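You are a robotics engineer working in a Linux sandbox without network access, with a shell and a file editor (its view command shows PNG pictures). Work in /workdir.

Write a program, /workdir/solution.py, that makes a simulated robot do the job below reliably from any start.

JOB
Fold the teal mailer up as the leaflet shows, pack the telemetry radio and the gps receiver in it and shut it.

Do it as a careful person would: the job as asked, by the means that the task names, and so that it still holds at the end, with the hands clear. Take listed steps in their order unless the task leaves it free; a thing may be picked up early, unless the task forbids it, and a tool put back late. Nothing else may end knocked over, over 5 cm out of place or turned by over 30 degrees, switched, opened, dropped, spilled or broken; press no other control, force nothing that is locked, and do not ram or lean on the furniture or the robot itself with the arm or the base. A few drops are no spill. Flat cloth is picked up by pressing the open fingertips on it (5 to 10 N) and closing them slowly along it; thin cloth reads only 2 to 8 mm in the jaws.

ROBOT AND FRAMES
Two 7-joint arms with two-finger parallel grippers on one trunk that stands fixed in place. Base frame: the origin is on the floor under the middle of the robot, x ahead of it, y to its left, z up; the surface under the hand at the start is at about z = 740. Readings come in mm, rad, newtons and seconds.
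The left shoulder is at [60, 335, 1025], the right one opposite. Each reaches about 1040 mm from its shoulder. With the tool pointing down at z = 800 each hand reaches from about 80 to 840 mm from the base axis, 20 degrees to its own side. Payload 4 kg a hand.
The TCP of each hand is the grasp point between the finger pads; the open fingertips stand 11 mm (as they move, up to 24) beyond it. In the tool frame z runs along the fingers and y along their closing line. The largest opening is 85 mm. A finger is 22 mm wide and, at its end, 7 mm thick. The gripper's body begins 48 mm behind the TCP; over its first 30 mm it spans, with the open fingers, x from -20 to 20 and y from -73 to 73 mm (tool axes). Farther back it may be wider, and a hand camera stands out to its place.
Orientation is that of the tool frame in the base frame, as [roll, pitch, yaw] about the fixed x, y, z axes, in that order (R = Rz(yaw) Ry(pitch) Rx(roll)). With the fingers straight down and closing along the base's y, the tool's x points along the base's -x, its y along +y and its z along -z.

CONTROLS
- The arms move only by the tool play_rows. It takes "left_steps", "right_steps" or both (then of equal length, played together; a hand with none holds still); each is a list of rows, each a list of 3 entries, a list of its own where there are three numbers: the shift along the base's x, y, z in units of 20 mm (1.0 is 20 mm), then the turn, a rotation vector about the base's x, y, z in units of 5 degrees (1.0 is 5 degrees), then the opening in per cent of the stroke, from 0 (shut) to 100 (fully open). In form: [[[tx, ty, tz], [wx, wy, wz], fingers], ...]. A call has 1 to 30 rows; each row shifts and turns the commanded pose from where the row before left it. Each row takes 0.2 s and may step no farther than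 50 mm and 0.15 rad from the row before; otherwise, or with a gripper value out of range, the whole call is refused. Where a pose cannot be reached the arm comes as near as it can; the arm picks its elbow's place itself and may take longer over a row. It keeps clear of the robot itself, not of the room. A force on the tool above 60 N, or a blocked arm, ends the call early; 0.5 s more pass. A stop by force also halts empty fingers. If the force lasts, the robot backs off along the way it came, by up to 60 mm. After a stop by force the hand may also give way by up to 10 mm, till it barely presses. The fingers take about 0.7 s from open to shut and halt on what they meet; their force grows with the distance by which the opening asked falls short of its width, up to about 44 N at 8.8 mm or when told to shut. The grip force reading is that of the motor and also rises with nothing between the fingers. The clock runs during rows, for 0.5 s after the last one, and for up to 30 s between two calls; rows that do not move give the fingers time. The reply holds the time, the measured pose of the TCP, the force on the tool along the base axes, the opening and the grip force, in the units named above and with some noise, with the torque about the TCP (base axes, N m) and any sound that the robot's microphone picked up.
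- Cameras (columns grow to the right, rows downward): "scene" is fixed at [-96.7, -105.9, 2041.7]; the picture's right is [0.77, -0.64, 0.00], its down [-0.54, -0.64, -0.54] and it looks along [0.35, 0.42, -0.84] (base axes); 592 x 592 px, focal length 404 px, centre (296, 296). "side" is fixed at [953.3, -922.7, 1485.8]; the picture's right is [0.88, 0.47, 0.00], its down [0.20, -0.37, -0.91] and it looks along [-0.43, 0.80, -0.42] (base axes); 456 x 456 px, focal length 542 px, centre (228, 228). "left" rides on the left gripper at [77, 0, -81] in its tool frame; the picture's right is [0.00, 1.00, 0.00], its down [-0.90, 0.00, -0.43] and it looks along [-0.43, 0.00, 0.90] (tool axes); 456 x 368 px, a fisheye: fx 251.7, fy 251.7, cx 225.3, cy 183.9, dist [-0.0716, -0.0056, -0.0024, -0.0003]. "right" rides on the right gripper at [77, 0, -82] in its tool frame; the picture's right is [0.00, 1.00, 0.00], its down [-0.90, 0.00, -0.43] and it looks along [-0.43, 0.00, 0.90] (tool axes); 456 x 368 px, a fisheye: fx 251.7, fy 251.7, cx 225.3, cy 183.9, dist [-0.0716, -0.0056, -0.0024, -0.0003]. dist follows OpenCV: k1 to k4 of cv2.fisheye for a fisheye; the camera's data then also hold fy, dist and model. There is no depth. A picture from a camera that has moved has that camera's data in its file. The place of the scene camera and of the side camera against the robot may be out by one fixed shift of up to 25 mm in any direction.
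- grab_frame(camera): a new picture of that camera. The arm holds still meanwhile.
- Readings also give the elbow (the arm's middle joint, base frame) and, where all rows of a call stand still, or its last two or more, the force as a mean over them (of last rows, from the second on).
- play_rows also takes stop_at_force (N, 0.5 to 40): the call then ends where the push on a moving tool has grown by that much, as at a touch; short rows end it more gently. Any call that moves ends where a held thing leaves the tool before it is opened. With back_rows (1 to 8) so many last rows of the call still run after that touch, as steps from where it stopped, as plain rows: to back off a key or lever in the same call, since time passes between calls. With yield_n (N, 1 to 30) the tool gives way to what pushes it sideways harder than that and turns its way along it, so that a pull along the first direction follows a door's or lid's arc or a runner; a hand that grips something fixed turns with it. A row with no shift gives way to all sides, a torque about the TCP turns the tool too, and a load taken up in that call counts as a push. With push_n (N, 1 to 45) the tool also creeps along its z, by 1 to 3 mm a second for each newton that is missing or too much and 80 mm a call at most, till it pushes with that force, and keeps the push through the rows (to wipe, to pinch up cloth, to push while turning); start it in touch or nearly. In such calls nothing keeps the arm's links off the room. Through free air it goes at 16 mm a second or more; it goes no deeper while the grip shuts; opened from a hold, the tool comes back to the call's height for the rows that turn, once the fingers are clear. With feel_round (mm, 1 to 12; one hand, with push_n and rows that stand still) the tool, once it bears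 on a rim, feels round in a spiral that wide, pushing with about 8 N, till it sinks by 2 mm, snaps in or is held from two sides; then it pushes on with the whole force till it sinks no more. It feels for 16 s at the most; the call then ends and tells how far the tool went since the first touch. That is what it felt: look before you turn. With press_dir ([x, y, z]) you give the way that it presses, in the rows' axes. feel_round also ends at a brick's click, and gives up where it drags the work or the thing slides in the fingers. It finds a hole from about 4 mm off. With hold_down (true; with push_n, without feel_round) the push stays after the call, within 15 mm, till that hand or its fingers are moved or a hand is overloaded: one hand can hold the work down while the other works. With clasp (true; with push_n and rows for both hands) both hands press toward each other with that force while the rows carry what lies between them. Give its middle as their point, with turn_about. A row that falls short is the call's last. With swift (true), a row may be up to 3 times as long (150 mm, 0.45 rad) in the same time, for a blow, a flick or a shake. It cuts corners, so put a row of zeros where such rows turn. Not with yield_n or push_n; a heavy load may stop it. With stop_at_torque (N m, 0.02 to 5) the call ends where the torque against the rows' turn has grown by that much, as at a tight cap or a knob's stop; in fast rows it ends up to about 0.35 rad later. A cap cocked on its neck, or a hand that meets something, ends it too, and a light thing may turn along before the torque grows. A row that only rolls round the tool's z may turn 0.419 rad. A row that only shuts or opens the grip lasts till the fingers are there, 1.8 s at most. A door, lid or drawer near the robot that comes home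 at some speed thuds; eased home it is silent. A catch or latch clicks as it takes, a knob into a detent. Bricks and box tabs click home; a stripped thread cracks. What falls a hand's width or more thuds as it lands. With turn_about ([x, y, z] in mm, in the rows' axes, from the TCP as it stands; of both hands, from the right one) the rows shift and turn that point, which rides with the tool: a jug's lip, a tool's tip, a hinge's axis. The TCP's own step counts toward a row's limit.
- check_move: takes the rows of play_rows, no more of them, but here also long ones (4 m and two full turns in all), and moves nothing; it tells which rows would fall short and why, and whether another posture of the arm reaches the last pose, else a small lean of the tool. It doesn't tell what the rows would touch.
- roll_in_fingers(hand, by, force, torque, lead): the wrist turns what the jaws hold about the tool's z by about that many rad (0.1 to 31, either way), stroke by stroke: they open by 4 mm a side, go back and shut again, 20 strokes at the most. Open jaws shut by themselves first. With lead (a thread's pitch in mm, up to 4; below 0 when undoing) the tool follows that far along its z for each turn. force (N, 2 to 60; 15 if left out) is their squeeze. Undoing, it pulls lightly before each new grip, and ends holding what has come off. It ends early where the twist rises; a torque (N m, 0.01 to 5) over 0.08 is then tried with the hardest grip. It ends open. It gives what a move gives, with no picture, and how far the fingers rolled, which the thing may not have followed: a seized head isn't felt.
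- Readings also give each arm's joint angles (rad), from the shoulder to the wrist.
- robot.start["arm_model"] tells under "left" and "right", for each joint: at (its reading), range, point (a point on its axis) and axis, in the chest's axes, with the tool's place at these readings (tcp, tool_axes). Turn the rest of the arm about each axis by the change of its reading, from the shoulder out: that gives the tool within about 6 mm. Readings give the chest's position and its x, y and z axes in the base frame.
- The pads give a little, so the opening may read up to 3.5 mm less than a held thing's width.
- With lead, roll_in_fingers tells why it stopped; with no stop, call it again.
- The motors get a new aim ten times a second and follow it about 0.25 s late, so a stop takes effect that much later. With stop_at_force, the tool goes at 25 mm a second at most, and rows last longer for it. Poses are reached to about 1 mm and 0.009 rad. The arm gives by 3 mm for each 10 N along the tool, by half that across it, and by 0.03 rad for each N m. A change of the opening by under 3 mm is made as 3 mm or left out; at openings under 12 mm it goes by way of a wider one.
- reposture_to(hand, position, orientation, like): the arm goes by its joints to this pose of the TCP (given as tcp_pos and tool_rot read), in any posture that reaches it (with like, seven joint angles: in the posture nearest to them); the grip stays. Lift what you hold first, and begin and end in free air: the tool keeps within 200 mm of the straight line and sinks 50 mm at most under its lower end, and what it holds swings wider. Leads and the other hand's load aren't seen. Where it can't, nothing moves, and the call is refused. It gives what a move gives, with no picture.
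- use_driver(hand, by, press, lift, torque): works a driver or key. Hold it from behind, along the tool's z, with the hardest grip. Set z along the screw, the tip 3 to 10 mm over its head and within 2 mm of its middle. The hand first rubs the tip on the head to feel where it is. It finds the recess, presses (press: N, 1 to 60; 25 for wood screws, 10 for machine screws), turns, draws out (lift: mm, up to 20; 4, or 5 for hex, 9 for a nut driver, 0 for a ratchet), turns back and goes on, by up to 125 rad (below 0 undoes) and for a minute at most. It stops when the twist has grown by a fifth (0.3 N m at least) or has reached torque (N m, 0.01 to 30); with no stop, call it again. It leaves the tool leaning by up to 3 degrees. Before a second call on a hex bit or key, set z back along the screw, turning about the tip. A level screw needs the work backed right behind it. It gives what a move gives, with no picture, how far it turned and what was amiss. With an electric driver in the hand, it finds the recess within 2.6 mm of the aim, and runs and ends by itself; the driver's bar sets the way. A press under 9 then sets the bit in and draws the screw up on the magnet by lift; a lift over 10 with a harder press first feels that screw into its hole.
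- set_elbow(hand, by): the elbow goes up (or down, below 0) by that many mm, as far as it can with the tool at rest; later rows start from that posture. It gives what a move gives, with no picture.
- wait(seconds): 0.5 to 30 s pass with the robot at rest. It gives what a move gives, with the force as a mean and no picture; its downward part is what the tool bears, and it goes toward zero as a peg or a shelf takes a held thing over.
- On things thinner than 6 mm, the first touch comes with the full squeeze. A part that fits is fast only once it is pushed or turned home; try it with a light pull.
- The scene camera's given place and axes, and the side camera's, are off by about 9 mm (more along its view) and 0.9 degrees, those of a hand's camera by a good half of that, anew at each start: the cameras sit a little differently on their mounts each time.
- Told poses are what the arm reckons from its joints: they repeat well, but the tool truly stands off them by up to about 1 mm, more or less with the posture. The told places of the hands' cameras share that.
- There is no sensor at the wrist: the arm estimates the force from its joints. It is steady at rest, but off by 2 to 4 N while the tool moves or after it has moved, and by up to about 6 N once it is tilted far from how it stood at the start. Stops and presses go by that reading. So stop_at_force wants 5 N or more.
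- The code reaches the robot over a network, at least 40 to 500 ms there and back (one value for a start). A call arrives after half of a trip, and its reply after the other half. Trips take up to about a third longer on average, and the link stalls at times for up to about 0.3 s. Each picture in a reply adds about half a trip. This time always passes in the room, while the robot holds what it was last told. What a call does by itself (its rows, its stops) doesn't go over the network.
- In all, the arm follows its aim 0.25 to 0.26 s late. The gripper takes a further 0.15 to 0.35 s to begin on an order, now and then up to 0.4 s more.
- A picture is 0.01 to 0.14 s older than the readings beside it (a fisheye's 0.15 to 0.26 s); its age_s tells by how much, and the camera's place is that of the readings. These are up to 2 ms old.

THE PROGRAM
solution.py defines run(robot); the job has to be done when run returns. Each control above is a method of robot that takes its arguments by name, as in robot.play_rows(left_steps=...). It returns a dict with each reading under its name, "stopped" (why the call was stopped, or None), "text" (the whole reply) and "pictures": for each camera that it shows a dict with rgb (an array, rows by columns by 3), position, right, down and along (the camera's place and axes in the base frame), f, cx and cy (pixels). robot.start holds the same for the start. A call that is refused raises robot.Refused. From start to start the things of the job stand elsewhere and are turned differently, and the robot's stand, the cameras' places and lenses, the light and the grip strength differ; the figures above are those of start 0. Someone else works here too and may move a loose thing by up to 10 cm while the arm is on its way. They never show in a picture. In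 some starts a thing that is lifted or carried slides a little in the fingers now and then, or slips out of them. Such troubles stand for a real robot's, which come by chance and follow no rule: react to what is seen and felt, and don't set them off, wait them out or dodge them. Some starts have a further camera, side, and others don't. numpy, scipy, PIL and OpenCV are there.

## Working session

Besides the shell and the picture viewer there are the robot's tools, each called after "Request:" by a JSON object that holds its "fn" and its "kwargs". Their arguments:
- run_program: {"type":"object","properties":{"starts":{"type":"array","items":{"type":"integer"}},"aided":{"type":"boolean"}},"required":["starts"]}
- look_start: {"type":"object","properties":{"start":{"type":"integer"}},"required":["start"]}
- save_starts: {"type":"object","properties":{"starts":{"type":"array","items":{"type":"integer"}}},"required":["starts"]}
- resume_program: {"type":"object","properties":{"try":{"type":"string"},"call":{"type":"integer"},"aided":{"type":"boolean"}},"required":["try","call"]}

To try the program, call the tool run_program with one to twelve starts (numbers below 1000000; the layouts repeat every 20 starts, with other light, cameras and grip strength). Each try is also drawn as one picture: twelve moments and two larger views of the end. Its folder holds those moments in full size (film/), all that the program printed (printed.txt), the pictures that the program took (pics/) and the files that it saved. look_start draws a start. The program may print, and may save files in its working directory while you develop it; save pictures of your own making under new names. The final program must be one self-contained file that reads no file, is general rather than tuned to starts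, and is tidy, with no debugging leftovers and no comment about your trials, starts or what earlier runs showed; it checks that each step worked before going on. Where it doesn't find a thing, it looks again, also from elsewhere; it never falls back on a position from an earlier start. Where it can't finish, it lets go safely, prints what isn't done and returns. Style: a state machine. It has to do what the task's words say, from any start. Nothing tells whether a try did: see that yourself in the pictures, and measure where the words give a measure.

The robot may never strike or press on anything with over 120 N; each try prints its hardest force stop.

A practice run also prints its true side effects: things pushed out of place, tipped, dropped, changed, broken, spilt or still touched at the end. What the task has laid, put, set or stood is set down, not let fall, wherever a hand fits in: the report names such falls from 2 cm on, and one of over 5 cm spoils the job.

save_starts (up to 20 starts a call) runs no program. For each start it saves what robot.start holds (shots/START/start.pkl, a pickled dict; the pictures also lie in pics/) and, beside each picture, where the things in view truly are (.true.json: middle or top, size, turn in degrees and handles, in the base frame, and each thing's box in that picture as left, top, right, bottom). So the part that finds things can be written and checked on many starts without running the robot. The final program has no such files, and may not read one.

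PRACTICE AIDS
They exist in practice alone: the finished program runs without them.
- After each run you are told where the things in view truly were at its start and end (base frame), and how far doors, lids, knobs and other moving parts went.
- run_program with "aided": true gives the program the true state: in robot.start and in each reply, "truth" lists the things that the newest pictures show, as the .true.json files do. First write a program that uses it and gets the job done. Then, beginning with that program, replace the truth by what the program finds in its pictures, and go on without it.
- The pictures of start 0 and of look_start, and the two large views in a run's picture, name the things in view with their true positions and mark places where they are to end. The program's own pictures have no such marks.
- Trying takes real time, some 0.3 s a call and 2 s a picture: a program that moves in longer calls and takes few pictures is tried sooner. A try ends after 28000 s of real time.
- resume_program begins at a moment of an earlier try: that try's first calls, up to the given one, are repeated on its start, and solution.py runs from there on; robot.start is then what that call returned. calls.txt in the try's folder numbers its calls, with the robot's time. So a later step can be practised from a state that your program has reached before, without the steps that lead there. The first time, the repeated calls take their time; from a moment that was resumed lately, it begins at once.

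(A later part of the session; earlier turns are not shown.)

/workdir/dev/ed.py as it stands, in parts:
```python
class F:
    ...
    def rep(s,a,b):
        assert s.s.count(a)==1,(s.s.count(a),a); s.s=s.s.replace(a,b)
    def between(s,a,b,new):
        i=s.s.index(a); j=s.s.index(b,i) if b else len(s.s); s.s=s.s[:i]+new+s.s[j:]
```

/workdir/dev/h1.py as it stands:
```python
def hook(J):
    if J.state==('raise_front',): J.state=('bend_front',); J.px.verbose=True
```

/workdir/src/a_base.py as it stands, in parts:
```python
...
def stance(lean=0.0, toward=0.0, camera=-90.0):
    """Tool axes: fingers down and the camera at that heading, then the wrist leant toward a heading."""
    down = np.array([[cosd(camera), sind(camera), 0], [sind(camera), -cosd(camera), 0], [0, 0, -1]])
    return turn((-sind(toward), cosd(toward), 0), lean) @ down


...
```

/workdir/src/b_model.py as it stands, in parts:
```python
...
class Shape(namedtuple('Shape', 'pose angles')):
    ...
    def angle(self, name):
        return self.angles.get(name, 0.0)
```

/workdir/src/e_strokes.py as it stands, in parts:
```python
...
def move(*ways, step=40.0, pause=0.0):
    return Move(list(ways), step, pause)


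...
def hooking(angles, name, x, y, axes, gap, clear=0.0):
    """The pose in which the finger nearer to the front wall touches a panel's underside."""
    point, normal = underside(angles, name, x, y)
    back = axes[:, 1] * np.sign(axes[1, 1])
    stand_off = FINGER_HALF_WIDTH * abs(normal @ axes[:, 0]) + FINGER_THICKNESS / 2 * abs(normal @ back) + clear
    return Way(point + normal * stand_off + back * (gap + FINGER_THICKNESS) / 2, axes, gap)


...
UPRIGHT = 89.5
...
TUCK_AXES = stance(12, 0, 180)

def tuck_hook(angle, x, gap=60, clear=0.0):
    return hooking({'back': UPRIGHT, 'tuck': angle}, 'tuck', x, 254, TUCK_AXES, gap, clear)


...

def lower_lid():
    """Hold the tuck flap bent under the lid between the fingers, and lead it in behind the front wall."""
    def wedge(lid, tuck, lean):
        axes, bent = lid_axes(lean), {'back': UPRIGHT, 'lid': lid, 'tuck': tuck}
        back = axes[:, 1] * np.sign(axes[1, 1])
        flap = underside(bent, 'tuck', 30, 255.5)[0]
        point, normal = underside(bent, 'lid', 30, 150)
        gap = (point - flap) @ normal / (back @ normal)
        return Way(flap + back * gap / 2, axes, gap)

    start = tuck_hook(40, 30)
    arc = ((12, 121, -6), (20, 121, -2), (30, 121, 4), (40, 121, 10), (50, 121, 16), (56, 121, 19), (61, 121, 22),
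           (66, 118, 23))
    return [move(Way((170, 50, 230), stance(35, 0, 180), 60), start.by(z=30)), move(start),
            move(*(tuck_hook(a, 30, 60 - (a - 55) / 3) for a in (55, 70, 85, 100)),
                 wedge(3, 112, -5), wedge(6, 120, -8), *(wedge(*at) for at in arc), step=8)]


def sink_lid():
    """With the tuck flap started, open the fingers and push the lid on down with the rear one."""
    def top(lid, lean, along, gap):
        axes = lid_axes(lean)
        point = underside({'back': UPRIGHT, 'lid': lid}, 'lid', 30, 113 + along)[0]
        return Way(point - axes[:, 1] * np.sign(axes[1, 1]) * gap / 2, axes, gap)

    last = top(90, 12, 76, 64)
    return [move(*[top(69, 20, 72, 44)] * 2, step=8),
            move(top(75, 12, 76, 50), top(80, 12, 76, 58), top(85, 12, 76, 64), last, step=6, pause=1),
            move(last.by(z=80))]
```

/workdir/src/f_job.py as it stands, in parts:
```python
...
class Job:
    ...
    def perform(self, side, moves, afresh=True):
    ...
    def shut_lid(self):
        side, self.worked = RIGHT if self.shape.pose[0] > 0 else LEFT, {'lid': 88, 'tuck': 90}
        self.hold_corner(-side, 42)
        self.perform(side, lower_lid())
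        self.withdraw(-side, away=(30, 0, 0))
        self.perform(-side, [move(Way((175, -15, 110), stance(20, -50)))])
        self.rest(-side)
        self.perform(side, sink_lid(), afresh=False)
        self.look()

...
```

```bash
cd /workdir; ./dv "verbose=('shut_lid',),split={'shut_lid':1},resume=[('044_start11',356),('044_start13',372),('044_start12',347)],stop=('press_lid','slide')"; cat src/a_base.py | sed -n 1,231p
```

```text
"""Fold the teal mailer, pack the telemetry radio and the gps receiver in it, and shut it.

Lengths are in mm and angles in degrees. The bench frame has its origin on the table's plane under
the robot, x to the right, y ahead and z up. The mailer's frame has its origin under the middle of
its floor and y toward the lid. Strokes are written for the right side and mirrored for the left.
"""
import itertools
import re
from collections import Counter, namedtuple

import cv2
import numpy as np
from scipy import ndimage
from scipy.spatial.transform import Rotation

RIGHT, LEFT = 1, -1
HAND = {RIGHT: 'right', LEFT: 'left'}
UP = np.array([0.0, 0.0, 1.0])
BENCH_AXES = np.array([[0.0, 1.0, 0.0], [-1.0, 0.0, 0.0], [0.0, 0.0, 1.0]])
BENCH_ORIGIN = np.array([0.0, 0.0, 740.0])
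STROKE = 85.0
FINGER_HALF_WIDTH, FINGER_THICKNESS = 11.0, 7.2


class Trouble(Exception):
    """A step did not go as it should; the state machine looks again and decides what to do."""


# ---------------------------------------------------------------- geometry

def vec(*parts):
    return np.array(parts, float)


def unit(v):
    return np.asarray(v, float) / np.linalg.norm(v)


def sind(a):
    return np.sin(np.radians(a))


def cosd(a):
    return np.cos(np.radians(a))


def heading(v):
    return np.degrees(np.arctan2(v[1], v[0]))


def wrap(a):
    return (a + 180.0) % 360.0 - 180.0


def turn(axis, angle):
    x, y, z = unit(axis)
    cross = np.array([[0, -z, y], [z, 0, -x], [-y, x, 0]])
    return np.eye(3) + sind(angle) * cross + (1 - cosd(angle)) * cross @ cross


def stance(lean=0.0, toward=0.0, camera=-90.0):
    """Tool axes: fingers down and the camera at that heading, then the wrist leant toward a heading."""
    down = np.array([[cosd(camera), sind(camera), 0], [sind(camera), -cosd(camera), 0], [0, 0, -1]])
    return turn((-sind(toward), cosd(toward), 0), lean) @ down


def tip_reach(gap):
    """How far the fingertips stand beyond the TCP at this opening."""
    return np.sqrt(57.49 ** 2 - (gap / 2 - 5.7) ** 2) - 33.0


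def tip_radius(axes, direction, gap=0.0):
    """How far the fingertips' corners stand out from their middle along a direction."""
    return (FINGER_HALF_WIDTH * abs(direction @ axes[:, 0])
            + (gap / 2 + FINGER_THICKNESS) * abs(direction @ axes[:, 1]))


class Way(namedtuple('Way', 'tip axes gap')):
    """A pose of a hand: the point between its fingertips, its axes and its opening."""

    def __new__(cls, tip, axes, gap=0.0):
        return super().__new__(cls, np.asarray(tip, float), axes, float(gap))

    def by(self, x=0.0, y=0.0, z=0.0, gap=None):
        return Way(self.tip + (x, y, z), self.axes, self.gap if gap is None else gap)

    def on(self, side):
        flip = vec(side, 1, 1)
        return Way(self.tip * flip, flip[:, None] * self.axes * vec(1, side, 1), self.gap)

    def placed(self, pose):
        spin = turn(UP, pose[2])
        return Way(spin @ self.tip + (pose[0], pose[1], 0), spin @ self.axes, self.gap)

    @property
    def tcp(self):
        return self.tip - self.axes[:, 2] * tip_reach(self.gap)


def placed(points, pose):
    """Points of a frame with this pose (x, y, heading), in the frame around it."""
    points = np.asarray(points, float)
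    n = points.shape[-1]
    return points @ turn(UP, pose[2])[:n, :n].T + vec(pose[0], pose[1], 0)[:n]


def inverse(pose):
    return vec(*placed(-np.asarray(pose[:2], float), (0, 0, -pose[2])), -pose[2])


# ---------------------------------------------------------------- the arms

class Arms:
    """Turns hand poses in the bench frame into rows, and keeps track of what was last asked."""

    def __init__(self, robot):
        self.robot = robot
        self.state = robot.start
        self.heard = ''
        self.aim = {}
        for side in HAND:
            self.aim[side] = self.measured(side)

    def measured(self, side):
        name = HAND[side]
        axes = BENCH_AXES.T @ Rotation.from_euler('xyz', self.state[name + '_tool_rot']).as_matrix()
        tcp = (self.state[name + '_tcp_pos'] - BENCH_ORIGIN) @ BENCH_AXES
        gap = float(np.clip(self.width(side), 0, STROKE))
        return Way(tcp + axes[:, 2] * tip_reach(gap), axes, gap)

    def width(self, side):
        return self.state[HAND[side] + '_width']

    def force(self, side):
        return np.asarray(self.state[HAND[side] + '_contact_force']) @ BENCH_AXES

    def settle(self, side):
        """Take the measured pose for the commanded one: right in free air and after a stop."""
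        now, gap = self.measured(side), self.aim[side].gap
        self.aim[side] = Way(now.tcp + now.axes[:, 2] * tip_reach(gap), now.axes, gap)

    def call(self, control, **arguments):
        try:
            self.state = getattr(self.robot, control)(**arguments)
        except self.robot.Refused as refusal:
            raise Trouble(f'{control} is refused: {refusal}') from refusal
        self.heard += ' '.join(re.findall(r'heard: (.*)', self.state['text'])) + ' '

    def wait(self, seconds):
        self.call('wait', seconds=seconds)

    @staticmethod
    def rows(start, path, step):
        """For each row: its entries, the pose that it ends in and the number of its waypoint."""
        out = []
        for number, way in enumerate(path):
            shift = way.tcp - start.tcp
            twist = Rotation.from_matrix(way.axes @ start.axes.T).as_rotvec()
            count = int(max(1, np.ceil(np.linalg.norm(shift) / step), np.ceil(np.linalg.norm(twist) / 0.13)))
            marks = np.round(np.outer(np.arange(count + 1) / count, shift), 1)
            for k in range(1, count + 1):
                axes = Rotation.from_rotvec(twist * k / count).as_matrix() @ start.axes
                end = Way(start.tcp + marks[k] + axes[:, 2] * tip_reach(way.gap), axes, way.gap)
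                row = [(BENCH_AXES @ (marks[k] - marks[k - 1]) / 20).tolist(),
                       (BENCH_AXES @ np.degrees(twist) / count / 5).tolist(),
                       float(np.clip(100 * way.gap / STROKE, 0, 100))]
                out.append((row, end, number))
            start = out[-1][1]
        return out

    def play(self, paths, step=40.0, free=False, carrying=False, touch=None):
        """Move one hand or both through waypoints. Returns False where a touch or a loss ended it."""
        paths = {side: list(path) for side, path in paths.items()}
        options = {'stop_at_force': touch} if touch else {}
        for _ in range(40):
            plans = {side: self.rows(self.aim[side], path, step) for side, path in paths.items()}
            longest = max(len(plan) for plan in plans.values())
            count = min(longest, 30)
            for plan in plans.values():
                row, end, number = plan[-1]
                plan += [([[0, 0, 0], [0, 0, 0], row[2]], end, number)] * (longest - len(plan))
            steps = {HAND[side] + '_steps': [p[0] for p in plan[:count]] for side, plan in plans.items()}
            self.call('play_rows', **steps, **options)
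            text, stopped = self.state['text'], self.state['stopped']
            broke_off = re.search(r'stopped in row (\d+)', text)
            done = int(broke_off.group(1)) - 1 if stopped and broke_off else count
            for side, plan in plans.items():
                self.aim[side] = plan[min(done, count - 1)][1]
                paths[side] = paths[side][plan[min(done, longest - 1)][2]:]
                if stopped or 'out of reach' in text:
                    self.settle(side)
            if stopped:
                self.bear_down_again([side for side in HAND if side not in paths])
            if 'held thing left' in text:
                if carrying:
                    return False
            elif stopped and touch:
                return False
            elif stopped or 'out of reach' in text:
                raise Trouble(str(stopped or 'a pose is out of reach'))
            elif count == longest:
                for side in paths if free else ():
                    self.settle(side)
                return True
        raise Trouble('a move does not come to its end')

    def bear_down_again(self, sides):
        """A stop also takes the load off a hand that was holding the work down."""
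        for side in sides:
            aim = self.aim[side]
            if self.measured(side).tip[2] - aim.tip[2] > 4 and self.force(side)[2] < 9:
                self.settle(side)
                self.play({side: [aim] * 2}, step=4)

    def reposture(self, side, way, joints):
        """Go by the joints into the posture nearest to the given one."""
        turned = Rotation.from_matrix(BENCH_AXES @ way.axes).as_euler('xyz')
        self.call('reposture_to', hand=HAND[side], position=(BENCH_AXES @ way.tcp + BENCH_ORIGIN).tolist(),
                  orientation=turned.tolist(), like=list(joints))
        self.settle(side)

    def joints(self, side):
        return np.asarray(self.state[HAND[side] + '_joint angles'])

    def picture(self, side):
        return self.robot.grab_frame(camera=HAND[side])['pictures'][HAND[side]]


def eye(target, axes, distance, gap=STROKE):
    """The hand's pose from which its camera sees a point well clear of the fingers."""
    return Way(target + axes @ (vec(-77, 0, 81 + tip_reach(gap)) - distance * unit((-0.2, 0, 1))), axes, gap)
```

Request:
{"fn": "resume_program", "kwargs": {"try": "044_start13", "call": 372, "aided": true}}

```text
start 13: the program ran to its end; ended at 1070 s after 186 calls; force stops 0; side effects: none; picture: runs/045_start13/film.png
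truly, at the start (base frame, mm): teal mailer middle [537.0, -39.0, 741.0], turned -115.0 degrees; telemetry radio middle [473.0, 221.0, 748.0], turned 11.0 degrees; teal mailer inside top [541.0, -41.0, 743.0], turned -115.0 degrees; gps receiver middle [551.0, -268.0, 748.0], turned -102.0 degrees; teal mailer right inner wall middle [460.0, -205.0, 741.0], turned to 0.0 degrees (shut 90.0, open 0.0); teal mailer right back ear middle [566.0, -173.0, 741.0], turned to 0.0 degrees (shut 90.0, open 0.0); teal mailer right wall top middle [474.0, -176.0, 741.0], turned to 0.0 degrees (shut 90.0, open 0.0); teal mailer right lid wing middle [646.0, -199.0, 741.0], turned to 0.0 degrees (shut 90.0, open 0.0); teal mailer right outer wall middle [488.0, -146.0, 741.0], turned to -0.0 degrees (shut 90.0, open 0.0); teal mailer left front ear middle [509.0, 94.0, 741.0], turned to -0.0 degrees (shut 90.0, open 0.0); teal mailer front wall middle [462.0, -4.0, 741.0], turned to 0.0 degrees (shut 90.0, open 0.0); teal mailer left outer wall middle [587.0, 67.0, 741.0], turned to -0.0 degrees (shut 90.0, open 0.0); teal mailer left wall top middle [601.0, 97.0, 741.0], turned to 0.0 degrees (shut 90.0, open 0.0); teal mailer right front ear middle [417.0, -103.0, 741.0], turned to -0.0 degrees (shut 90.0, open 0.0); teal mailer left inner wall middle [615.0, 127.0, 741.0], turned to 0.0 degrees (shut 90.0, open 0.0); teal mailer back wall middle [613.0, -75.0, 741.0], turned to -0.0 degrees (shut 90.0, open 0.0)
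truly, at the end (base frame, mm): teal mailer middle [489.0, 36.0, 741.0], turned -81.0 degrees; telemetry radio middle [483.0, 63.0, 751.0], turned 45.0 degrees; teal mailer inside top [493.0, 36.0, 743.0], turned -81.0 degrees; gps receiver middle [507.0, 7.0, 751.0], turned -72.0 degrees; teal mailer left lid wing middle [475.0, 107.0, 814.0], turned to 100.2 degrees (shut 90.0, open 0.0); teal mailer left wall top middle [476.0, 120.0, 801.0], turned to 88.2 degrees (shut 90.0, open 0.0); teal mailer right lid wing middle [497.0, -36.0, 814.0], turned to 103.1 degrees (shut 90.0, open 0.0); teal mailer right wall top middle [501.0, -49.0, 801.0], turned to 90.4 degrees (shut 90.0, open 0.0); teal mailer left outer wall middle [475.0, 123.0, 771.0], turned to 89.5 degrees (shut 90.0, open 0.0); teal mailer left back ear middle [505.0, 124.0, 769.0], turned to 89.5 degrees (shut 90.0, open 0.0); teal mailer left inner wall middle [476.0, 116.0, 772.0], turned to 91.1 degrees (shut 90.0, open 0.0); teal mailer lid middle [499.0, 37.0, 831.0], turned to 53.3 degrees (shut 90.0, open 0.0); teal mailer right outer wall middle [502.0, -52.0, 771.0], turned to 89.6 degrees (shut 90.0, open 0.0); teal mailer left front ear middle [446.0, 115.0, 769.0], turned to 89.5 degrees (shut 90.0, open 0.0); teal mailer tuck flap middle [432.0, 27.0, 854.0], turned to 52.6 degrees (shut 90.0, open 0.0); teal mailer right back ear middle [531.0, -44.0, 769.0], turned to 90.0 degrees (shut 90.0, open 0.0)
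truly, parts that move: teal mailer right inner wall turns from 90 (shut) to 0 (open) degrees: 0 at the start, 0 to 135.9 on the way, 88.9 at the end; teal mailer right back ear turns from 90 (shut) to 0 (open) degrees: 0 at the start, -16.7 to 166.5 on the way, 90 at the end; teal mailer right wall top turns from 90 (shut) to 0 (open) degrees: 0 at the start, 0 to 91.8 on the way, 90.4 at the end; teal mailer right lid wing turns from 90 (shut) to 0 (open) degrees: 0 at the start, -19.9 to 172 on the way, 103.1 at the end; teal mailer right outer wall turns from 90 (shut) to 0 (open) degrees: -0 at the start, -0 to 90.6 on the way, 89.6 at the end; teal mailer left front ear turns from 90 (shut) to 0 (open) degrees: -0 at the start, -14.4 to 172 on the way, 89.5 at the end; teal mailer front wall turns from 90 (shut) to 0 (open) degrees: 0 at the start, 0 to 141.8 on the way, 90.7 at the end; teal mailer left outer wall turns from 90 (shut) to 0 (open) degrees: -0 at the start, -0.1 to 91.2 on the way, 89.5 at the end
Not done: "shut lid" keeps failing, so the mailer is left unfinished.
```

```bash
cd /workdir; head -36 runs/045_start13/log.txt | cut -c1-120; cat src/b_model.py
```

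```text
resumed 372 ('shut_lid',)
    #373 r(150,-20,141) F(1,1,0) w0.0 RI=88 RBE=89 RT=90 RW=103 RO=89 LFE=89 F=89 LO=89 LT=88 RFE=89 LI=90 B=89 LBE=89 L
    #374 r(89,-32,129) F(0,2,1) w0.0  |0,0,0
    #379 l(-171,49,231) F(-2,1,2) w60.1  |0,0,0
    #380 l(-31,72,225) F(-1,1,1) w60.1  |0,0,0
    #381 l(-29,70,196) F(-2,1,0) w60.1  |0,0,0
    #382 l(-30,63,189) F(0,2,2) w60.1 LID=4 |0,0,0
    #383 l(-30,54,181) F(0,2,2) w55.2 LID=8 T=44 |0,0,0
    #384 l(-30,48,173) F(0,1,7) w50.5 LID=11 T=56 |0,0,0
    #385 l(-30,45,167) F(-1,-1,10) w46.5 T=75 |0,0,0
    #386 l(-30,33,153) F(-3,-2,11) w38.4 LID=16 T=110 |0,1,0
    #387 l(-30,28,148) F(-5,-4,16) w37.5 LID=20 T=115 |0,1,0
    #388 l(-29,22,138) F(-3,-1,7) w36.3 LID=32 T=111 |1,10,-5
    #389 l(-30,11,130) F(-3,-2,6) w36.3 LID=40 T=106 |1,10,-5
    #390 l(-31,1,120) F(-3,-2,6) w40.0 LID=49 T=98 |1,10,-5
    #391 l(-31,-7,108) F(-3,-2,5) w40.0 LID=57 T=94 |2,12,-6
    #392 l(-30,-13,95) F(-3,-1,4) w40.0 LID=65 |2,12,-6
    #393 l(-30,-15,87) F(-3,-1,3) w43.1 LID=70 T=86 |2,12,-6
    #394 l(-30,-16,82) F(-1,-2,3) w43.7 LID=73 |3,13,-6
    #395 l(-30,-17,74) F(0,0,3) w48.7 RW=106 |3,13,-6
    #397 r(175,-15,110) F(-3,3,1) w0.0 RW=103 T=76 |6,18,-8
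    #399 l(-30,-32,79) F(-3,3,2) w44.0 T=66 |3,11,-5
    #400 l(-30,-32,79) F(-3,3,2) w44.0  |3,11,-5
    #401 l(-29,-42,76) F(-2,2,2) w49.9 LID=76 T=61 |3,7,-4
    #402 l(-30,-47,68) F(-2,1,3) w58.3 LID=81 |3,6,-4
    #403 l(-30,-52,62) F(-2,0,5) w64.8 LID=85 T=56 |3,5,-4
    #404 l(-30,-50,59) F(-2,0,11) w66.0 T=47 |3,5,-4
    #405  |3,5,-4
    #406 l(-30,-52,134) F(-1,0,1) w64.5 LID=51 T=51 |2,2,-2
  look pose(-1.7,511.7,-5.7) err(0.3,-1.6,-0.2) LID=53/51? T=50/51? cpu0.4
#409 855s shut lid 
    #410 r(151,-21,139) F(-1,2,0) w0.0  |0,2,0
    #411 r(89,-32,130) F(1,2,0) w0.0  |0,2,0
    #417 l(-170,49,231) F(-3,1,1) w60.5 LID=56 T=64 |-7,6,-1
    #418 l(-31,71,226) F(-2,1,1) w60.5  |-7,6,-1
    #419 l(-30,71,196) F(-1,0,0) w60.5  |-7,6,-1
from a_base import *
# ---------------------------------------------------------------- the mailer's shape

CARD = 2.7
Panel = namedtuple('Panel', 'parent hinge axis outline')


def cut_blank():
    """The panels as they lie flat, each with the crease that joins it to its parent."""
    def whole(*half):
        return np.array(list(half) + [(-x, y) for x, y in reversed(half)], float)

    panels = {
        'floor': Panel(None, None, None, whole((88.3, -54), (88.3, 54))),
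        'front': Panel('floor', (0, -54), (-1, 0, 0),
                       whole((4.5, -102.5), (10, -108), (10.5, -112.5), (85, -112.5), (85, -54))),
        'back': Panel('floor', (0, 54), (1, 0, 0), whole((85, 54), (85, 113))),
        'lid': Panel('back', (0, 113), (1, 0, 0), whole((77, 113), (77, 217.5))),
        'tuck': Panel('lid', (0, 217.5), (1, 0, 0), whole((72, 217.5), (72, 252), (67, 264), (54, 270))),
    }
    for side in HAND:
        for name, parent, outline in (
                ('front ear', 'front', [(85, -110.3), (110, -109), (134.2, -95), (134.2, -58), (85, -57)]),
                ('back ear', 'back', [(85, 57), (134.2, 58), (134.2, 95), (110, 109), (85, 110.3)]),
                ('outer', 'floor', [(88.3, -55), (147.3, -55), (147.3, 55), (88.3, 55)]),
                ('top', ('outer', side), [(147.3, -52), (154.2, -52), (154.2, 52), (147.3, 52)]),
                ('inner', ('top', side), [(154.2, -50), (211, -47), (211, 47), (154.2, 50)]),
                ('wing', 'lid', [(77, 115.3), (94, 121.5), (109, 133), (120, 147.5), (127, 163), (127, 193.5), (77, 211)])):
            outline = np.array(outline, float) * (side, 1)
            panels[name, side] = Panel(parent, (outline[0, 0], 0), (0, -side, 0), outline)
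    return panels


PANELS = cut_blank()


def lineage(name):
    return [name] + lineage(PANELS[name].parent) if name else []


def fold(angles):
    """For each panel, the turn and the shift that take it from the flat blank to its folded place."""
    frames = {'floor': (np.eye(3), np.zeros(3))}
    for name, panel in PANELS.items():
        if panel.parent:
            axes, origin = frames[panel.parent]
            spin, hinge = turn(panel.axis, angles.get(name, 0.0)), vec(*panel.hinge, CARD / 2)
            frames[name] = axes @ spin, origin + axes @ (hinge - spin @ hinge)
    return frames


def underside(angles, name, x, y):
    """A point of the face that lay on the table, and that face's outward normal."""
    axes, origin = fold(angles)[name]
    return axes @ vec(x, y, 0) + origin, -axes[:, 2]


def rim_samples(outline, spacing=5.0):
    """Points round a panel on both of its faces, each with a second one a little farther along."""
    pairs = []
    for a, b in zip(outline, np.roll(outline, -1, axis=0)):
        count = int(np.ceil(np.linalg.norm(b - a) / spacing))
        for point in a + np.outer((np.arange(count) + 0.5) / count, b - a):
            pairs += [[(*point, z), (*(point + unit(b - a)), z)] for z in (0, CARD)]
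    return np.array(pairs)


def face_samples(outline, spacing=24.0):
    grid, contour = spacing * (np.arange(-12, 12) + 0.5), outline.astype(np.float32)
    points = [(x, y, CARD / 2) for x in grid for y in grid if cv2.pointPolygonTest(contour, (x, y), False) > 0]
    return np.reshape(points, (-1, 3))


def hull_samples(outline, spacing=10.0):
    points = [a + (b - a) * k for a, b in zip(outline, np.roll(outline, -1, axis=0))
              for k in np.linspace(0, 1, int(np.ceil(np.linalg.norm(b - a) / spacing)), endpoint=False)]
    return np.array([[(*p, z) for p in points] for z in (0, CARD)])


RIMS = {name: rim_samples(panel.outline) for name, panel in PANELS.items()}
FACES = {name: face_samples(panel.outline) for name, panel in PANELS.items()}
HULLS = {name: hull_samples(panel.outline) for name, panel in PANELS.items()}
PLATES = {name: hull_samples(panel.outline, 30.0).mean(axis=0) for name, panel in PANELS.items()}


class Shape(namedtuple('Shape', 'pose angles')):
    """The mailer as it stands: its pose on the bench and the angles of its creases."""

    def points(self, samples, names=PANELS):
        frames = fold(self.angles)
        return [placed(samples[name] @ frames[name][0].T + frames[name][1], self.pose) for name in names]

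    def bent(self, angles):
        return Shape(self.pose, {**self.angles, **angles})

    def angle(self, name):
        return self.angles.get(name, 0.0)
```

```bash
cd /workdir; python3 - <<'E'
import sys; sys.path.insert(0,'dev')
from ed import F
with F('src/e_strokes.py') as f:
    f.rep('''def tuck_hook(angle, x, gap=60, clear=0.0):
    return hooking({'back': UPRIGHT, 'tuck': angle}, 'tuck', x, 254, TUCK_AXES, gap, clear)''','''def tuck_hook(angle, x, gap=60, clear=0.0, lid=0.0):
    return hooking({'back': UPRIGHT, 'lid': lid, 'tuck': angle}, 'tuck', x, 254, TUCK_AXES, gap, clear)''')
    f.rep('def lower_lid():','def lower_lid(lid, tuck):')
    f.between('''    start = tuck_hook(40, 30)
''','def sink_lid','''    def hook(share):
        """The lid leans forward as soon as the flap is pushed, and the finger goes along with it."""
        return tuck_hook(tuck + share * (100 - tuck), 30, 60 - 15 * share, lid=20 + (lid - 20) * (1 - share) ** 2)

    start = tuck_hook(tuck, 30, clear=7, lid=lid)
    arc = (22, 112, -3), (25, 120, -1), (30, 121, 4), (40, 121, 10), (50, 121, 16), (56, 121, 19), (61, 121, 22), (66, 118, 23)
    return [move(Way((170, 50, 230), stance(35, 0, 180), 60), start.by(z=30)), move(start),
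            move(*map(hook, (0, 0.15, 0.3, 0.5, 0.75, 1)), *(wedge(*at) for at in arc), step=8)]


''')
with F('src/f_job.py') as f:
    f.rep("self.perform(side, lower_lid())","self.perform(side, lower_lid(self.shape.angle('lid'), self.shape.angle('tuck')))")
E
sed -n '/^def lower_lid/,/^def sink/p' src/e_strokes.py; cat dev/ed.py; ./dv "verbose=('shut_lid',),split={'shut_lid':1},resume=[('044_start11',356),('044_start13',372),('044_start12',347)],stop=('press_lid','slide','shut_lid')"
```

```text
def lower_lid(lid, tuck):
    """Hold the tuck flap bent under the lid between the fingers, and lead it in behind the front wall."""
    def wedge(lid, tuck, lean):
        axes, bent = lid_axes(lean), {'back': UPRIGHT, 'lid': lid, 'tuck': tuck}
        back = axes[:, 1] * np.sign(axes[1, 1])
        flap = underside(bent, 'tuck', 30, 255.5)[0]
        point, normal = underside(bent, 'lid', 30, 150)
        gap = (point - flap) @ normal / (back @ normal)
        return Way(flap + back * gap / 2, axes, gap)

    def hook(share):
        """The lid leans forward as soon as the flap is pushed, and the finger goes along with it."""
        return tuck_hook(tuck + share * (100 - tuck), 30, 60 - 15 * share, lid=20 + (lid - 20) * (1 - share) ** 2)

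    start = tuck_hook(tuck, 30, clear=7, lid=lid)
    arc = (22, 112, -3), (25, 120, -1), (30, 121, 4), (40, 121, 10), (50, 121, 16), (56, 121, 19), (61, 121, 22), (66, 118, 23)
    return [move(Way((170, 50, 230), stance(35, 0, 180), 60), start.by(z=30)), move(start),
            move(*map(hook, (0, 0.15, 0.3, 0.5, 0.75, 1)), *(wedge(*at) for at in arc), step=8)]


def sink_lid():
class F:
    def __init__(s,name): s.p='/workdir/'+name; s.s=open(s.p).read()
    def __enter__(s): return s
    def __exit__(s,*a):
        if not a[0]: open(s.p,'w').write(s.s)
    def rep(s,a,b):
        assert s.s.count(a)==1,(s.s.count(a),a); s.s=s.s.replace(a,b)
    def between(s,a,b,new):
        i=s.s.index(a); j=s.s.index(b,i) if b else len(s.s); s.s=s.s[:i]+new+s.s[j:]
```

Request:
{"fn": "resume_program", "kwargs": {"try": "044_start13", "call": 372, "aided": true}}

```text
start 13: the program ran to its end; ended at 855 s after 37 calls; force stops 0; side effects: none; picture: runs/046_start13/film.png
truly, at the start (base frame, mm): teal mailer middle [537.0, -39.0, 741.0], turned -115.0 degrees; telemetry radio middle [473.0, 221.0, 748.0], turned 11.0 degrees; teal mailer inside top [541.0, -41.0, 743.0], turned -115.0 degrees; gps receiver middle [551.0, -268.0, 748.0], turned -102.0 degrees; teal mailer right inner wall middle [460.0, -205.0, 741.0], turned to 0.0 degrees (shut 90.0, open 0.0); teal mailer right back ear middle [566.0, -173.0, 741.0], turned to 0.0 degrees (shut 90.0, open 0.0); teal mailer right wall top middle [474.0, -176.0, 741.0], turned to 0.0 degrees (shut 90.0, open 0.0); teal mailer right lid wing middle [646.0, -199.0, 741.0], turned to 0.0 degrees (shut 90.0, open 0.0); teal mailer right outer wall middle [488.0, -146.0, 741.0], turned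 to -0.0 degrees (shut 90.0, open 0.0); teal mailer left front ear middle [509.0, 94.0, 741.0], turned to -0.0 degrees (shut 90.0, open 0.0); teal mailer front wall middle [462.0, -4.0, 741.0], turned to 0.0 degrees (shut 90.0, open 0.0); teal mailer left outer wall middle [587.0, 67.0, 741.0], turned to -0.0 degrees (shut 90.0, open 0.0); teal mailer left wall top middle [601.0, 97.0, 741.0], turned to 0.0 degrees (shut 90.0, open 0.0); teal mailer right front ear middle [417.0, -103.0, 741.0], turned to -0.0 degrees (shut 90.0, open 0.0); teal mailer left inner wall middle [615.0, 127.0, 741.0], turned to 0.0 degrees (shut 90.0, open 0.0); teal mailer back wall middle [613.0, -75.0, 741.0], turned to -0.0 degrees (shut 90.0, open 0.0)
truly, at the end (base frame, mm): teal mailer middle [504.0, 8.0, 741.0], turned -93.0 degrees; teal mailer left wall top middle [508.0, 93.0, 801.0], turned to 88.3 degrees (shut 90.0, open 0.0); teal mailer right wall top middle [500.0, -78.0, 800.0], turned to 90.6 degrees (shut 90.0, open 0.0); teal mailer left outer wall middle [508.0, 96.0, 771.0], turned to 89.5 degrees (shut 90.0, open 0.0); teal mailer left lid wing middle [508.0, 81.0, 778.0], turned to 100.5 degrees (shut 90.0, open 0.0); teal mailer left inner wall middle [508.0, 89.0, 772.0], turned to 91.0 degrees (shut 90.0, open 0.0); teal mailer right outer wall middle [500.0, -81.0, 771.0], turned to 89.5 degrees (shut 90.0, open 0.0); teal mailer right lid wing middle [501.0, -64.0, 778.0], turned to 103.3 degrees (shut 90.0, open 0.0); teal mailer right inner wall middle [500.0, -74.0, 771.0], turned to 88.7 degrees (shut 90.0, open 0.0); teal mailer lid middle [504.0, 8.0, 799.0], turned to 90.5 degrees (shut 90.0, open 0.0); teal mailer back wall middle [557.0, 5.0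, 771.0], turned to 91.2 degrees (shut 90.0, open 0.0); teal mailer tuck flap middle [453.0, 10.0, 771.0], turned to 89.1 degrees (shut 90.0, open 0.0); teal mailer front wall middle [450.0, 10.0, 771.0], turned to 89.2 degrees (shut 90.0, open 0.0); leaflet middle [921.0, -5.0, 873.0], turned -81.0 degrees
truly, parts that move: teal mailer right inner wall turns from 90 (shut) to 0 (open) degrees: 0 at the start, 0 to 88.7 on the way, 88.7 at the end; teal mailer right back ear turns from 90 (shut) to 0 (open) degrees: 0 at the start, 0 to 0 on the way, 0 at the end; teal mailer right wall top turns from 90 (shut) to 0 (open) degrees: 0 at the start, 0 to 90.7 on the way, 90.6 at the end; teal mailer right lid wing turns from 90 (shut) to 0 (open) degrees: 0 at the start, 0 to 103.5 on the way, 103.3 at the end; teal mailer right outer wall turns from 90 (shut) to 0 (open) degrees: -0 at the start, -0 to 90.4 on the way, 89.5 at the end; teal mailer left front ear turns from 90 (shut) to 0 (open) degrees: -0 at the start, -0 to -0 on the way, -0 at the end; teal mailer front wall turns from 90 (shut) to 0 (open) degrees: 0 at the start, 0 to 89.6 on the way, 89.2 at the end; teal mailer left outer wall turns from 90 (shut) to 0 (open) degrees: -0 at the start, -0 to 89.5 on the way, 89.5 at the end
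The mailer is folded, packed and shut.
```

```bash
cd /workdir; ./ll 1 110 | tail -n +4
```

```text
    #379 l(-170,49,231) F(-2,2,2) w60.1  |0,0,0
    #380 l(-31,71,230) F(-1,2,2) w60.1  |0,0,0
    #381 l(-30,70,200) F(-1,1,1) w60.1  |0,0,0
    #382 l(-31,65,195) F(0,1,2) w60.1  |0,0,0
    #383 l(-30,48,188) F(-1,2,2) w56.7 LID=8 |0,0,0
    #384 l(-30,35,180) F(-1,2,2) w57.4 LID=11 T=52 |0,0,0
    #385 l(-30,21,168) F(0,2,3) w53.3 LID=16 T=64 |0,0,0
    #386 l(-30,13,156) F(-2,1,5) w49.6 LID=19 T=79 |0,1,0
    #387 l(-30,11,146) F(-2,0,6) w45.3 T=95 |0,1,0
    #388 l(-30,8,133) F(-2,-1,8) w41.9 LID=25 T=111 |0,1,0
    #389 l(-30,5,127) F(-2,-2,8) w40.0 LID=30 T=115 |0,2,-1
    #390 l(-30,1,121) F(-3,-3,7) w40.0 LID=37 |0,3,-1
    #391 l(-30,-7,109) F(-1,-1,6) w39.7 LID=43 |0,4,-1
    #392 l(-30,-12,97) F(-2,-1,5) w43.7 LID=50 |0,4,-1
    #393 l(-30,-15,90) F(-3,-2,7) w42.8 LID=57 |0,4,-1
    #394 l(-31,-17,83) F(0,-1,3) w54.2 LID=60 T=106 |0,4,-2
    #395 l(-30,-17,77) F(-2,-2,6) w50.5 LID=65 T=110 |0,4,-2
    #397 r(174,-14,110) F(-1,2,1) w0.0 T=107 |0,7,-2
    #399 l(-31,-32,80) F(-2,2,2) w44.3 T=104 |-2,-3,0
    #400 l(-31,-32,80) F(-2,2,2) w44.3  |-2,-3,0
    #401 l(-31,-42,76) F(-1,1,2) w50.5 LID=72 |-3,-6,1
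    #402 l(-30,-47,68) F(-2,1,3) w58.9 LID=78 T=99 |-3,-7,1
    #403 l(-30,-51,62) F(-2,2,4) w64.5 LID=84 T=95 |-3,-7,1
    #404 l(-30,-51,55) F(-2,2,4) w63.9 LID=90 T=89 |-3,-7,1
    #405  |-3,-7,1
    #406 l(-31,-52,135) F(-1,1,1) w63.5  |-3,-7,1
  look pose(-7.1,503.7,-2.5) err(0.5,-0.3,0.2) LID=88/90 T=90/89 cpu0.5
#409 854s press lid 
final 854s B=91 F=89 LBE=89 LFE=89 LI=91 LID=90 LO=89 LT=88 LW=100 RBE=89 RFE=89 RI=88 RO=89 RT=90 RW=103 T=89
```

```bash
cd /workdir; cat dev/clr.py | head -40; cat src/c_sight.py
```

```text
import sys; sys.path.insert(0,'/workdir/dev')
from vt import *
from f_job import *
import geo
def dense(ways,n=4):
    out=[]; 
    for _,w,_ in Arms.rows(ways[0],ways[1:],n): out.append(w)
    return out
def pts(A,names,d=3):
    F=fold(A); return {n:geo.fill(PANELS[n].outline,d)@F[n][0].T+F[n][1] for n in names}
def worst(ways,A,names,skip=()):
    P=pts(A,names); out={}
    for w in ways:
        H=geo.place(*w)
        for n,p in P.items():
            d,part=geo.dist(H,p,skip)
            if n not in out or d-1.35<out[n][0]: out[n]=(round(d-1.35,1),part,np.round(w.tip).astype(int).tolist())
        z,part=geo.low(H)
        if 'table' not in out or z<out['table'][0]: out['table']=(round(z,1),part,np.round(w.tip).astype(int).tolist())
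    return out
from b_model import *
# ---------------------------------------------------------------- pictures

class View:
    """A picture from a hand's camera. The mount is that camera's shared, self-calibrated correction."""

    def __init__(self, picture, side, mount):
        self.side, self.mount = side, mount
        axes = np.column_stack([picture['right'], picture['down'], picture['along']])
        self.axes = Rotation.from_matrix(BENCH_AXES.T @ axes).as_matrix()
        self.place = (np.asarray(picture['position']) - BENCH_ORIGIN) @ BENCH_AXES
        self.focal = vec(picture['f'], picture.get('fy', picture['f']))
        self.centre = vec(picture['cx'], picture['cy'])
        self.lens = np.append(picture['dist'][::-1], 1.0)
        self.rgb = picture['rgb'].astype(np.float32)
        red, green, blue = cv2.split(cv2.GaussianBlur(self.rgb, (0, 0), 0.8))
        high, low = np.maximum.reduce([red, green, blue]), np.minimum.reduce([red, green, blue])
        self.teal = (np.minimum(green, blue) - red > 0.24 * (high + 20)) & (blue < 1.35 * green)
        self.orange = (red - blue > 0.3 * (high + 20)) & (np.abs(green - blue - 0.44 * (red - blue)) < 0.28 * (red - blue))
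        self.neutral = np.clip((0.22 - (green - red) / (green + 8)) / 0.1, 0, 1) * ~self.orange
        pale = (high - low < 0.26 * high) & (low > 90)
        self.level = float(np.percentile(low[pale], 85)) if pale.sum() > 2000 else 200.0
        self.bare = pale & (low > 0.58 * self.level)
        self.evidence = self.teal.astype(np.float32) - self.bare

    def project(self, points, mount=None):
        mount = self.mount if mount is None else mount
        local = ((points - self.place) @ self.axes - mount[:3]) @ Rotation.from_rotvec(mount[3:], degrees=True).as_matrix()
        radius = np.hypot(local[..., 0], local[..., 1]) + 1e-9
        angle = np.minimum(np.arctan2(radius, local[..., 2]), 1.45)
        return self.centre + self.focal * local[..., :2] * (angle * np.polyval(self.lens, angle ** 2) / radius)[..., None]

    def sees(self, pixels):
        size = vec(self.rgb.shape[1], self.rgb.shape[0])
        inside = ((pixels > 3) & (pixels < size - 4)).all(axis=-1)
        return inside & (np.linalg.norm((pixels - self.centre) / self.focal, axis=-1) < 0.86)

    def read(self, image, pixels):
        values = ndimage.map_coordinates(np.asarray(image, np.float32), [pixels[..., 1], pixels[..., 0]], order=1)
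        return values * self.sees(pixels)

    def silhouette(self, shape, scale=1):
        mask = np.zeros((self.rgb.shape[0] * scale, self.rgb.shape[1] * scale), np.uint8)
        for hull in shape.points(HULLS):
            under, over = np.round(((self.project(hull) + 0.5) * scale - 0.5) * 16).astype(np.int32)
            for face in (under, over):
                cv2.fillPoly(mask, [face], 1, shift=4)
            for quad in np.stack([under, over, np.roll(over, 1, 0), np.roll(under, 1, 0)], axis=1):
                cv2.fillConvexPoly(mask, quad, 1, shift=4)
        return mask

    def cover(self, shape, names, mask=None):
        """The pixels that some panels cover, roughly but fast, added to those of a mask."""
        mask = np.zeros(self.teal.shape, np.uint8) if mask is None else mask.copy()
        for plate in shape.points(PLATES, names):
            corners = [np.round(self.project(plate) * 16).astype(np.int32)]
            cv2.fillPoly(mask, corners, 1, shift=4)
        return mask

    def agreement(self, mask):
        """Teal pixels less bare ones under a mask."""
        return float(cv2.sumElems(self.evidence * mask)[0])

    def match_outline(self, shape, reach):
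        """Pair the points of the shape's silhouette with the nearest edges between card and table."""
        pairs = self.project(np.concatenate(shape.points(RIMS)))
        pixels, along = pairs[:, 0], pairs[:, 1] - pairs[:, 0]
        normals = along[:, ::-1] * (1, -1) / (np.linalg.norm(along, axis=1, keepdims=True) + 1e-9)
        mask = self.silhouette(shape, 3)

        def covered(offset):
            spot = np.round((pixels + normals * offset + 0.5) * 3 - 0.5).astype(int)
            return mask[np.clip(spot[:, 1], 0, mask.shape[0] - 1), np.clip(spot[:, 0], 0, mask.shape[1] - 1)] > 0

        normals[covered(1.5)] *= -1
        outer = ~covered(0.6) & ~covered(2) & ~covered(4) & covered(-1.5) & covered(-3.5)
        index = np.flatnonzero(outer & self.sees(pixels) & (np.linalg.norm(along, axis=1) > 0.2))
        pixels, normals = pixels[index], normals[index]
        offsets = np.arange(-reach - 2.5, reach + 2.6, 0.5)
        profile = self.read(self.rgb[..., 0], pixels[:, None] + normals[:, None] * offsets[:, None])
        slope = np.maximum(np.gradient(profile, axis=1), 0)
        peak = 5 + np.argmax((slope * np.exp(-0.5 * (offsets / reach) ** 2))[:, 5:-5], axis=1)
        window = peak[:, None] + np.arange(-4, 5)
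        weights = np.take_along_axis(slope, window, axis=1)
        found = pixels + normals * ((weights * offsets[window]).sum(axis=1) / (weights.sum(axis=1) + 1e-6))[:, None]
        good = ((weights.sum(axis=1) > 0.2 * self.level) & (self.read(self.bare, found + 3 * normals) > 0.5)
                & (np.maximum(*(self.read(self.teal, found - k * normals) for k in (2.5, 5))) > 0.5))
        return index[good], normals[good], found[good]


Fit = namedtuple('Fit', 'shape edges share')


def refine(views, shape, creases=(), calibrate=False, reaches=(9, 5, 3, 2)):
    """Fit the pose, some creases and, on demand, the cameras' mounts to the outlines in the views."""
    mounts = {view.side: view.mount for view in views} if calibrate else {}
    first = np.concatenate([shape.pose, [shape.angle(name) for name in creases], [0.0], *mounts.values()])
    prior = first * (np.arange(len(first)) < 3 + len(creases))
    spread = np.concatenate([(30, 30, 15), [6.0] * len(creases), [0.3], (3, 3, 3, 0.4, 0.4, 0.4) * len(mounts)])

    def shape_of(x):
        return Shape(x[:3], {**shape.angles, **dict(zip(creases, x[3:]))})

    def mounts_of(x):
        return dict(zip(mounts, x[4 + len(creases):].reshape(-1, 6)))

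    def misses(x):
        points = np.concatenate(shape_of(x).points(RIMS))[:, 0]
        return np.concatenate([((view.project(points[index], mounts_of(x).get(view.side)) - found) * normals).sum(axis=1)
                               for view, (index, normals, found) in zip(views, matches)]) + x[3 + len(creases)]

    x = first.copy()
    for reach in reaches:
        matches = [view.match_outline(shape_of(x), reach) for view in views]
        miss = misses(x)
        slopes = np.column_stack([(misses(x + step) - miss) / 0.01 for step in 0.01 * np.eye(len(x))])
        change = np.zeros(len(x))
        for width in (reach, reach / 2, reach / 4, reach / 4):
            weighted = slopes.T / (1 + ((miss + slopes @ change) / width) ** 2) ** 2
            change = -np.linalg.solve(weighted @ slopes + np.diag(spread ** -2.0),
                                      weighted @ miss + (x - prior) / spread ** 2)
        x += change
        for side, mount in mounts_of(x).items():
            mounts[side][:] = mount
    shape = shape_of(x)
    matches = [view.match_outline(shape, 8) for view in views]
    close = np.abs(misses(x)) < 1.5
    return Fit(shape, int(close.sum()), float(close.sum() / max(len(close), 1)))


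def merit(views, fit):
    """How well a fit covers the teal, keeps off the bare table and lies on the edges between them."""
    return sum(view.agreement(view.cover(fit.shape, PANELS)) for view in views) + 3 * fit.edges


def search(views, shape, reach, swing):
    """Find the shape within some reach and swing of its pose, by how much of it falls on teal."""
    points = np.concatenate(Shape((0, 0, 0), shape.angles).points(FACES))
    images = [cv2.GaussianBlur(view.evidence, (0, 0), 2) for view in views]

    def best(pose, reach, swing, step, twist):
        grid = np.arange(-reach, reach + 0.1, step)
        shifts = np.stack(np.meshgrid(pose[0] + grid, pose[1] + grid, 0), axis=-1).reshape(-1, 1, 3)
        for angle in pose[2] + np.arange(-swing, swing + 0.1, twist):
            cloud = placed(points, (0, 0, angle)) + shifts
            scores = sum(view.read(image, view.project(cloud)).sum(axis=1) for view, image in zip(views, images))
            yield scores.max(), (*shifts[scores.argmax(), 0, :2], wrap(angle))

    starts = []
    for _, pose in sorted(best(shape.pose, reach, swing, 20, 10), reverse=True):
        if len(starts) < 4 and all(abs(wrap(pose[2] - other[2])) > 25 for other in starts):
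            starts.append(pose)
    fits = [refine(views, Shape(vec(*max(best(pose, 20, 9, 5, 3))[1]), shape.angles)) for pose in starts]
    return max(fits, key=lambda fit: merit(views, fit))


def scan(views, shape, names):
    """The angles of some creases that agree best with the views; where they cannot tell, the expected ones."""
    moving = [name for name in PANELS if set(lineage(name)) & set(names)]
    fixed = [view.cover(shape, [name for name in PANELS if name not in moving]) for view in views]
    expected = vec(*map(shape.angle, names))

    def score(angles):
        bent = shape.bent(dict(zip(names, angles)))
        return (sum(view.agreement(view.cover(bent, moving, mask)) for view, mask in zip(views, fixed))
                - 2 * np.abs(angles - expected).sum())

    def round_about(centre, offsets):
        return [centre + step for step in itertools.product(offsets, repeat=len(names))]

    rough = sorted(round_about(0 * expected, np.arange(0, 113, 7.0)), key=score)[-3:] + [expected]
    best = max((angles for centre in rough for angles in round_about(centre, (-4, -2, 0, 2, 4))), key=score)
    return shape.bent(dict(zip(names, best)))


def measure(views, shape, doubtful):
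    """The mailer's shape, from about where it should be and with some creases in doubt."""
    chain = [name for name in ('back', 'lid') if name in doubtful]
    groups = [chain] * bool(chain) + [[name] for name in PANELS if name in doubtful and name not in chain]

    def fitted(seen, reaches):
        return refine(views, seen, [name for name in doubtful if name in chain or seen.angle(name) > 2], reaches=reaches)

    def scanned(fit):
        seen = Shape(fit.shape.pose, shape.angles)
        for names in groups:
            seen = scan(views, seen, names)
        return fitted(seen, (6, 4, 3, 2))

    for reach in (0, 140):
        fits = [search(views, shape, reach, 40) if reach else fitted(shape, (14, 9, 5, 3, 2))]
        for _ in range(2):
            fits.append(scanned(fits[-1]))
        fit = max(fits, key=lambda fit: merit(views, fit))
        if fit.edges > 60 and fit.share > 0.75:
            return fit.shape
    raise Trouble('the mailer is not seen where and as it should be')
```

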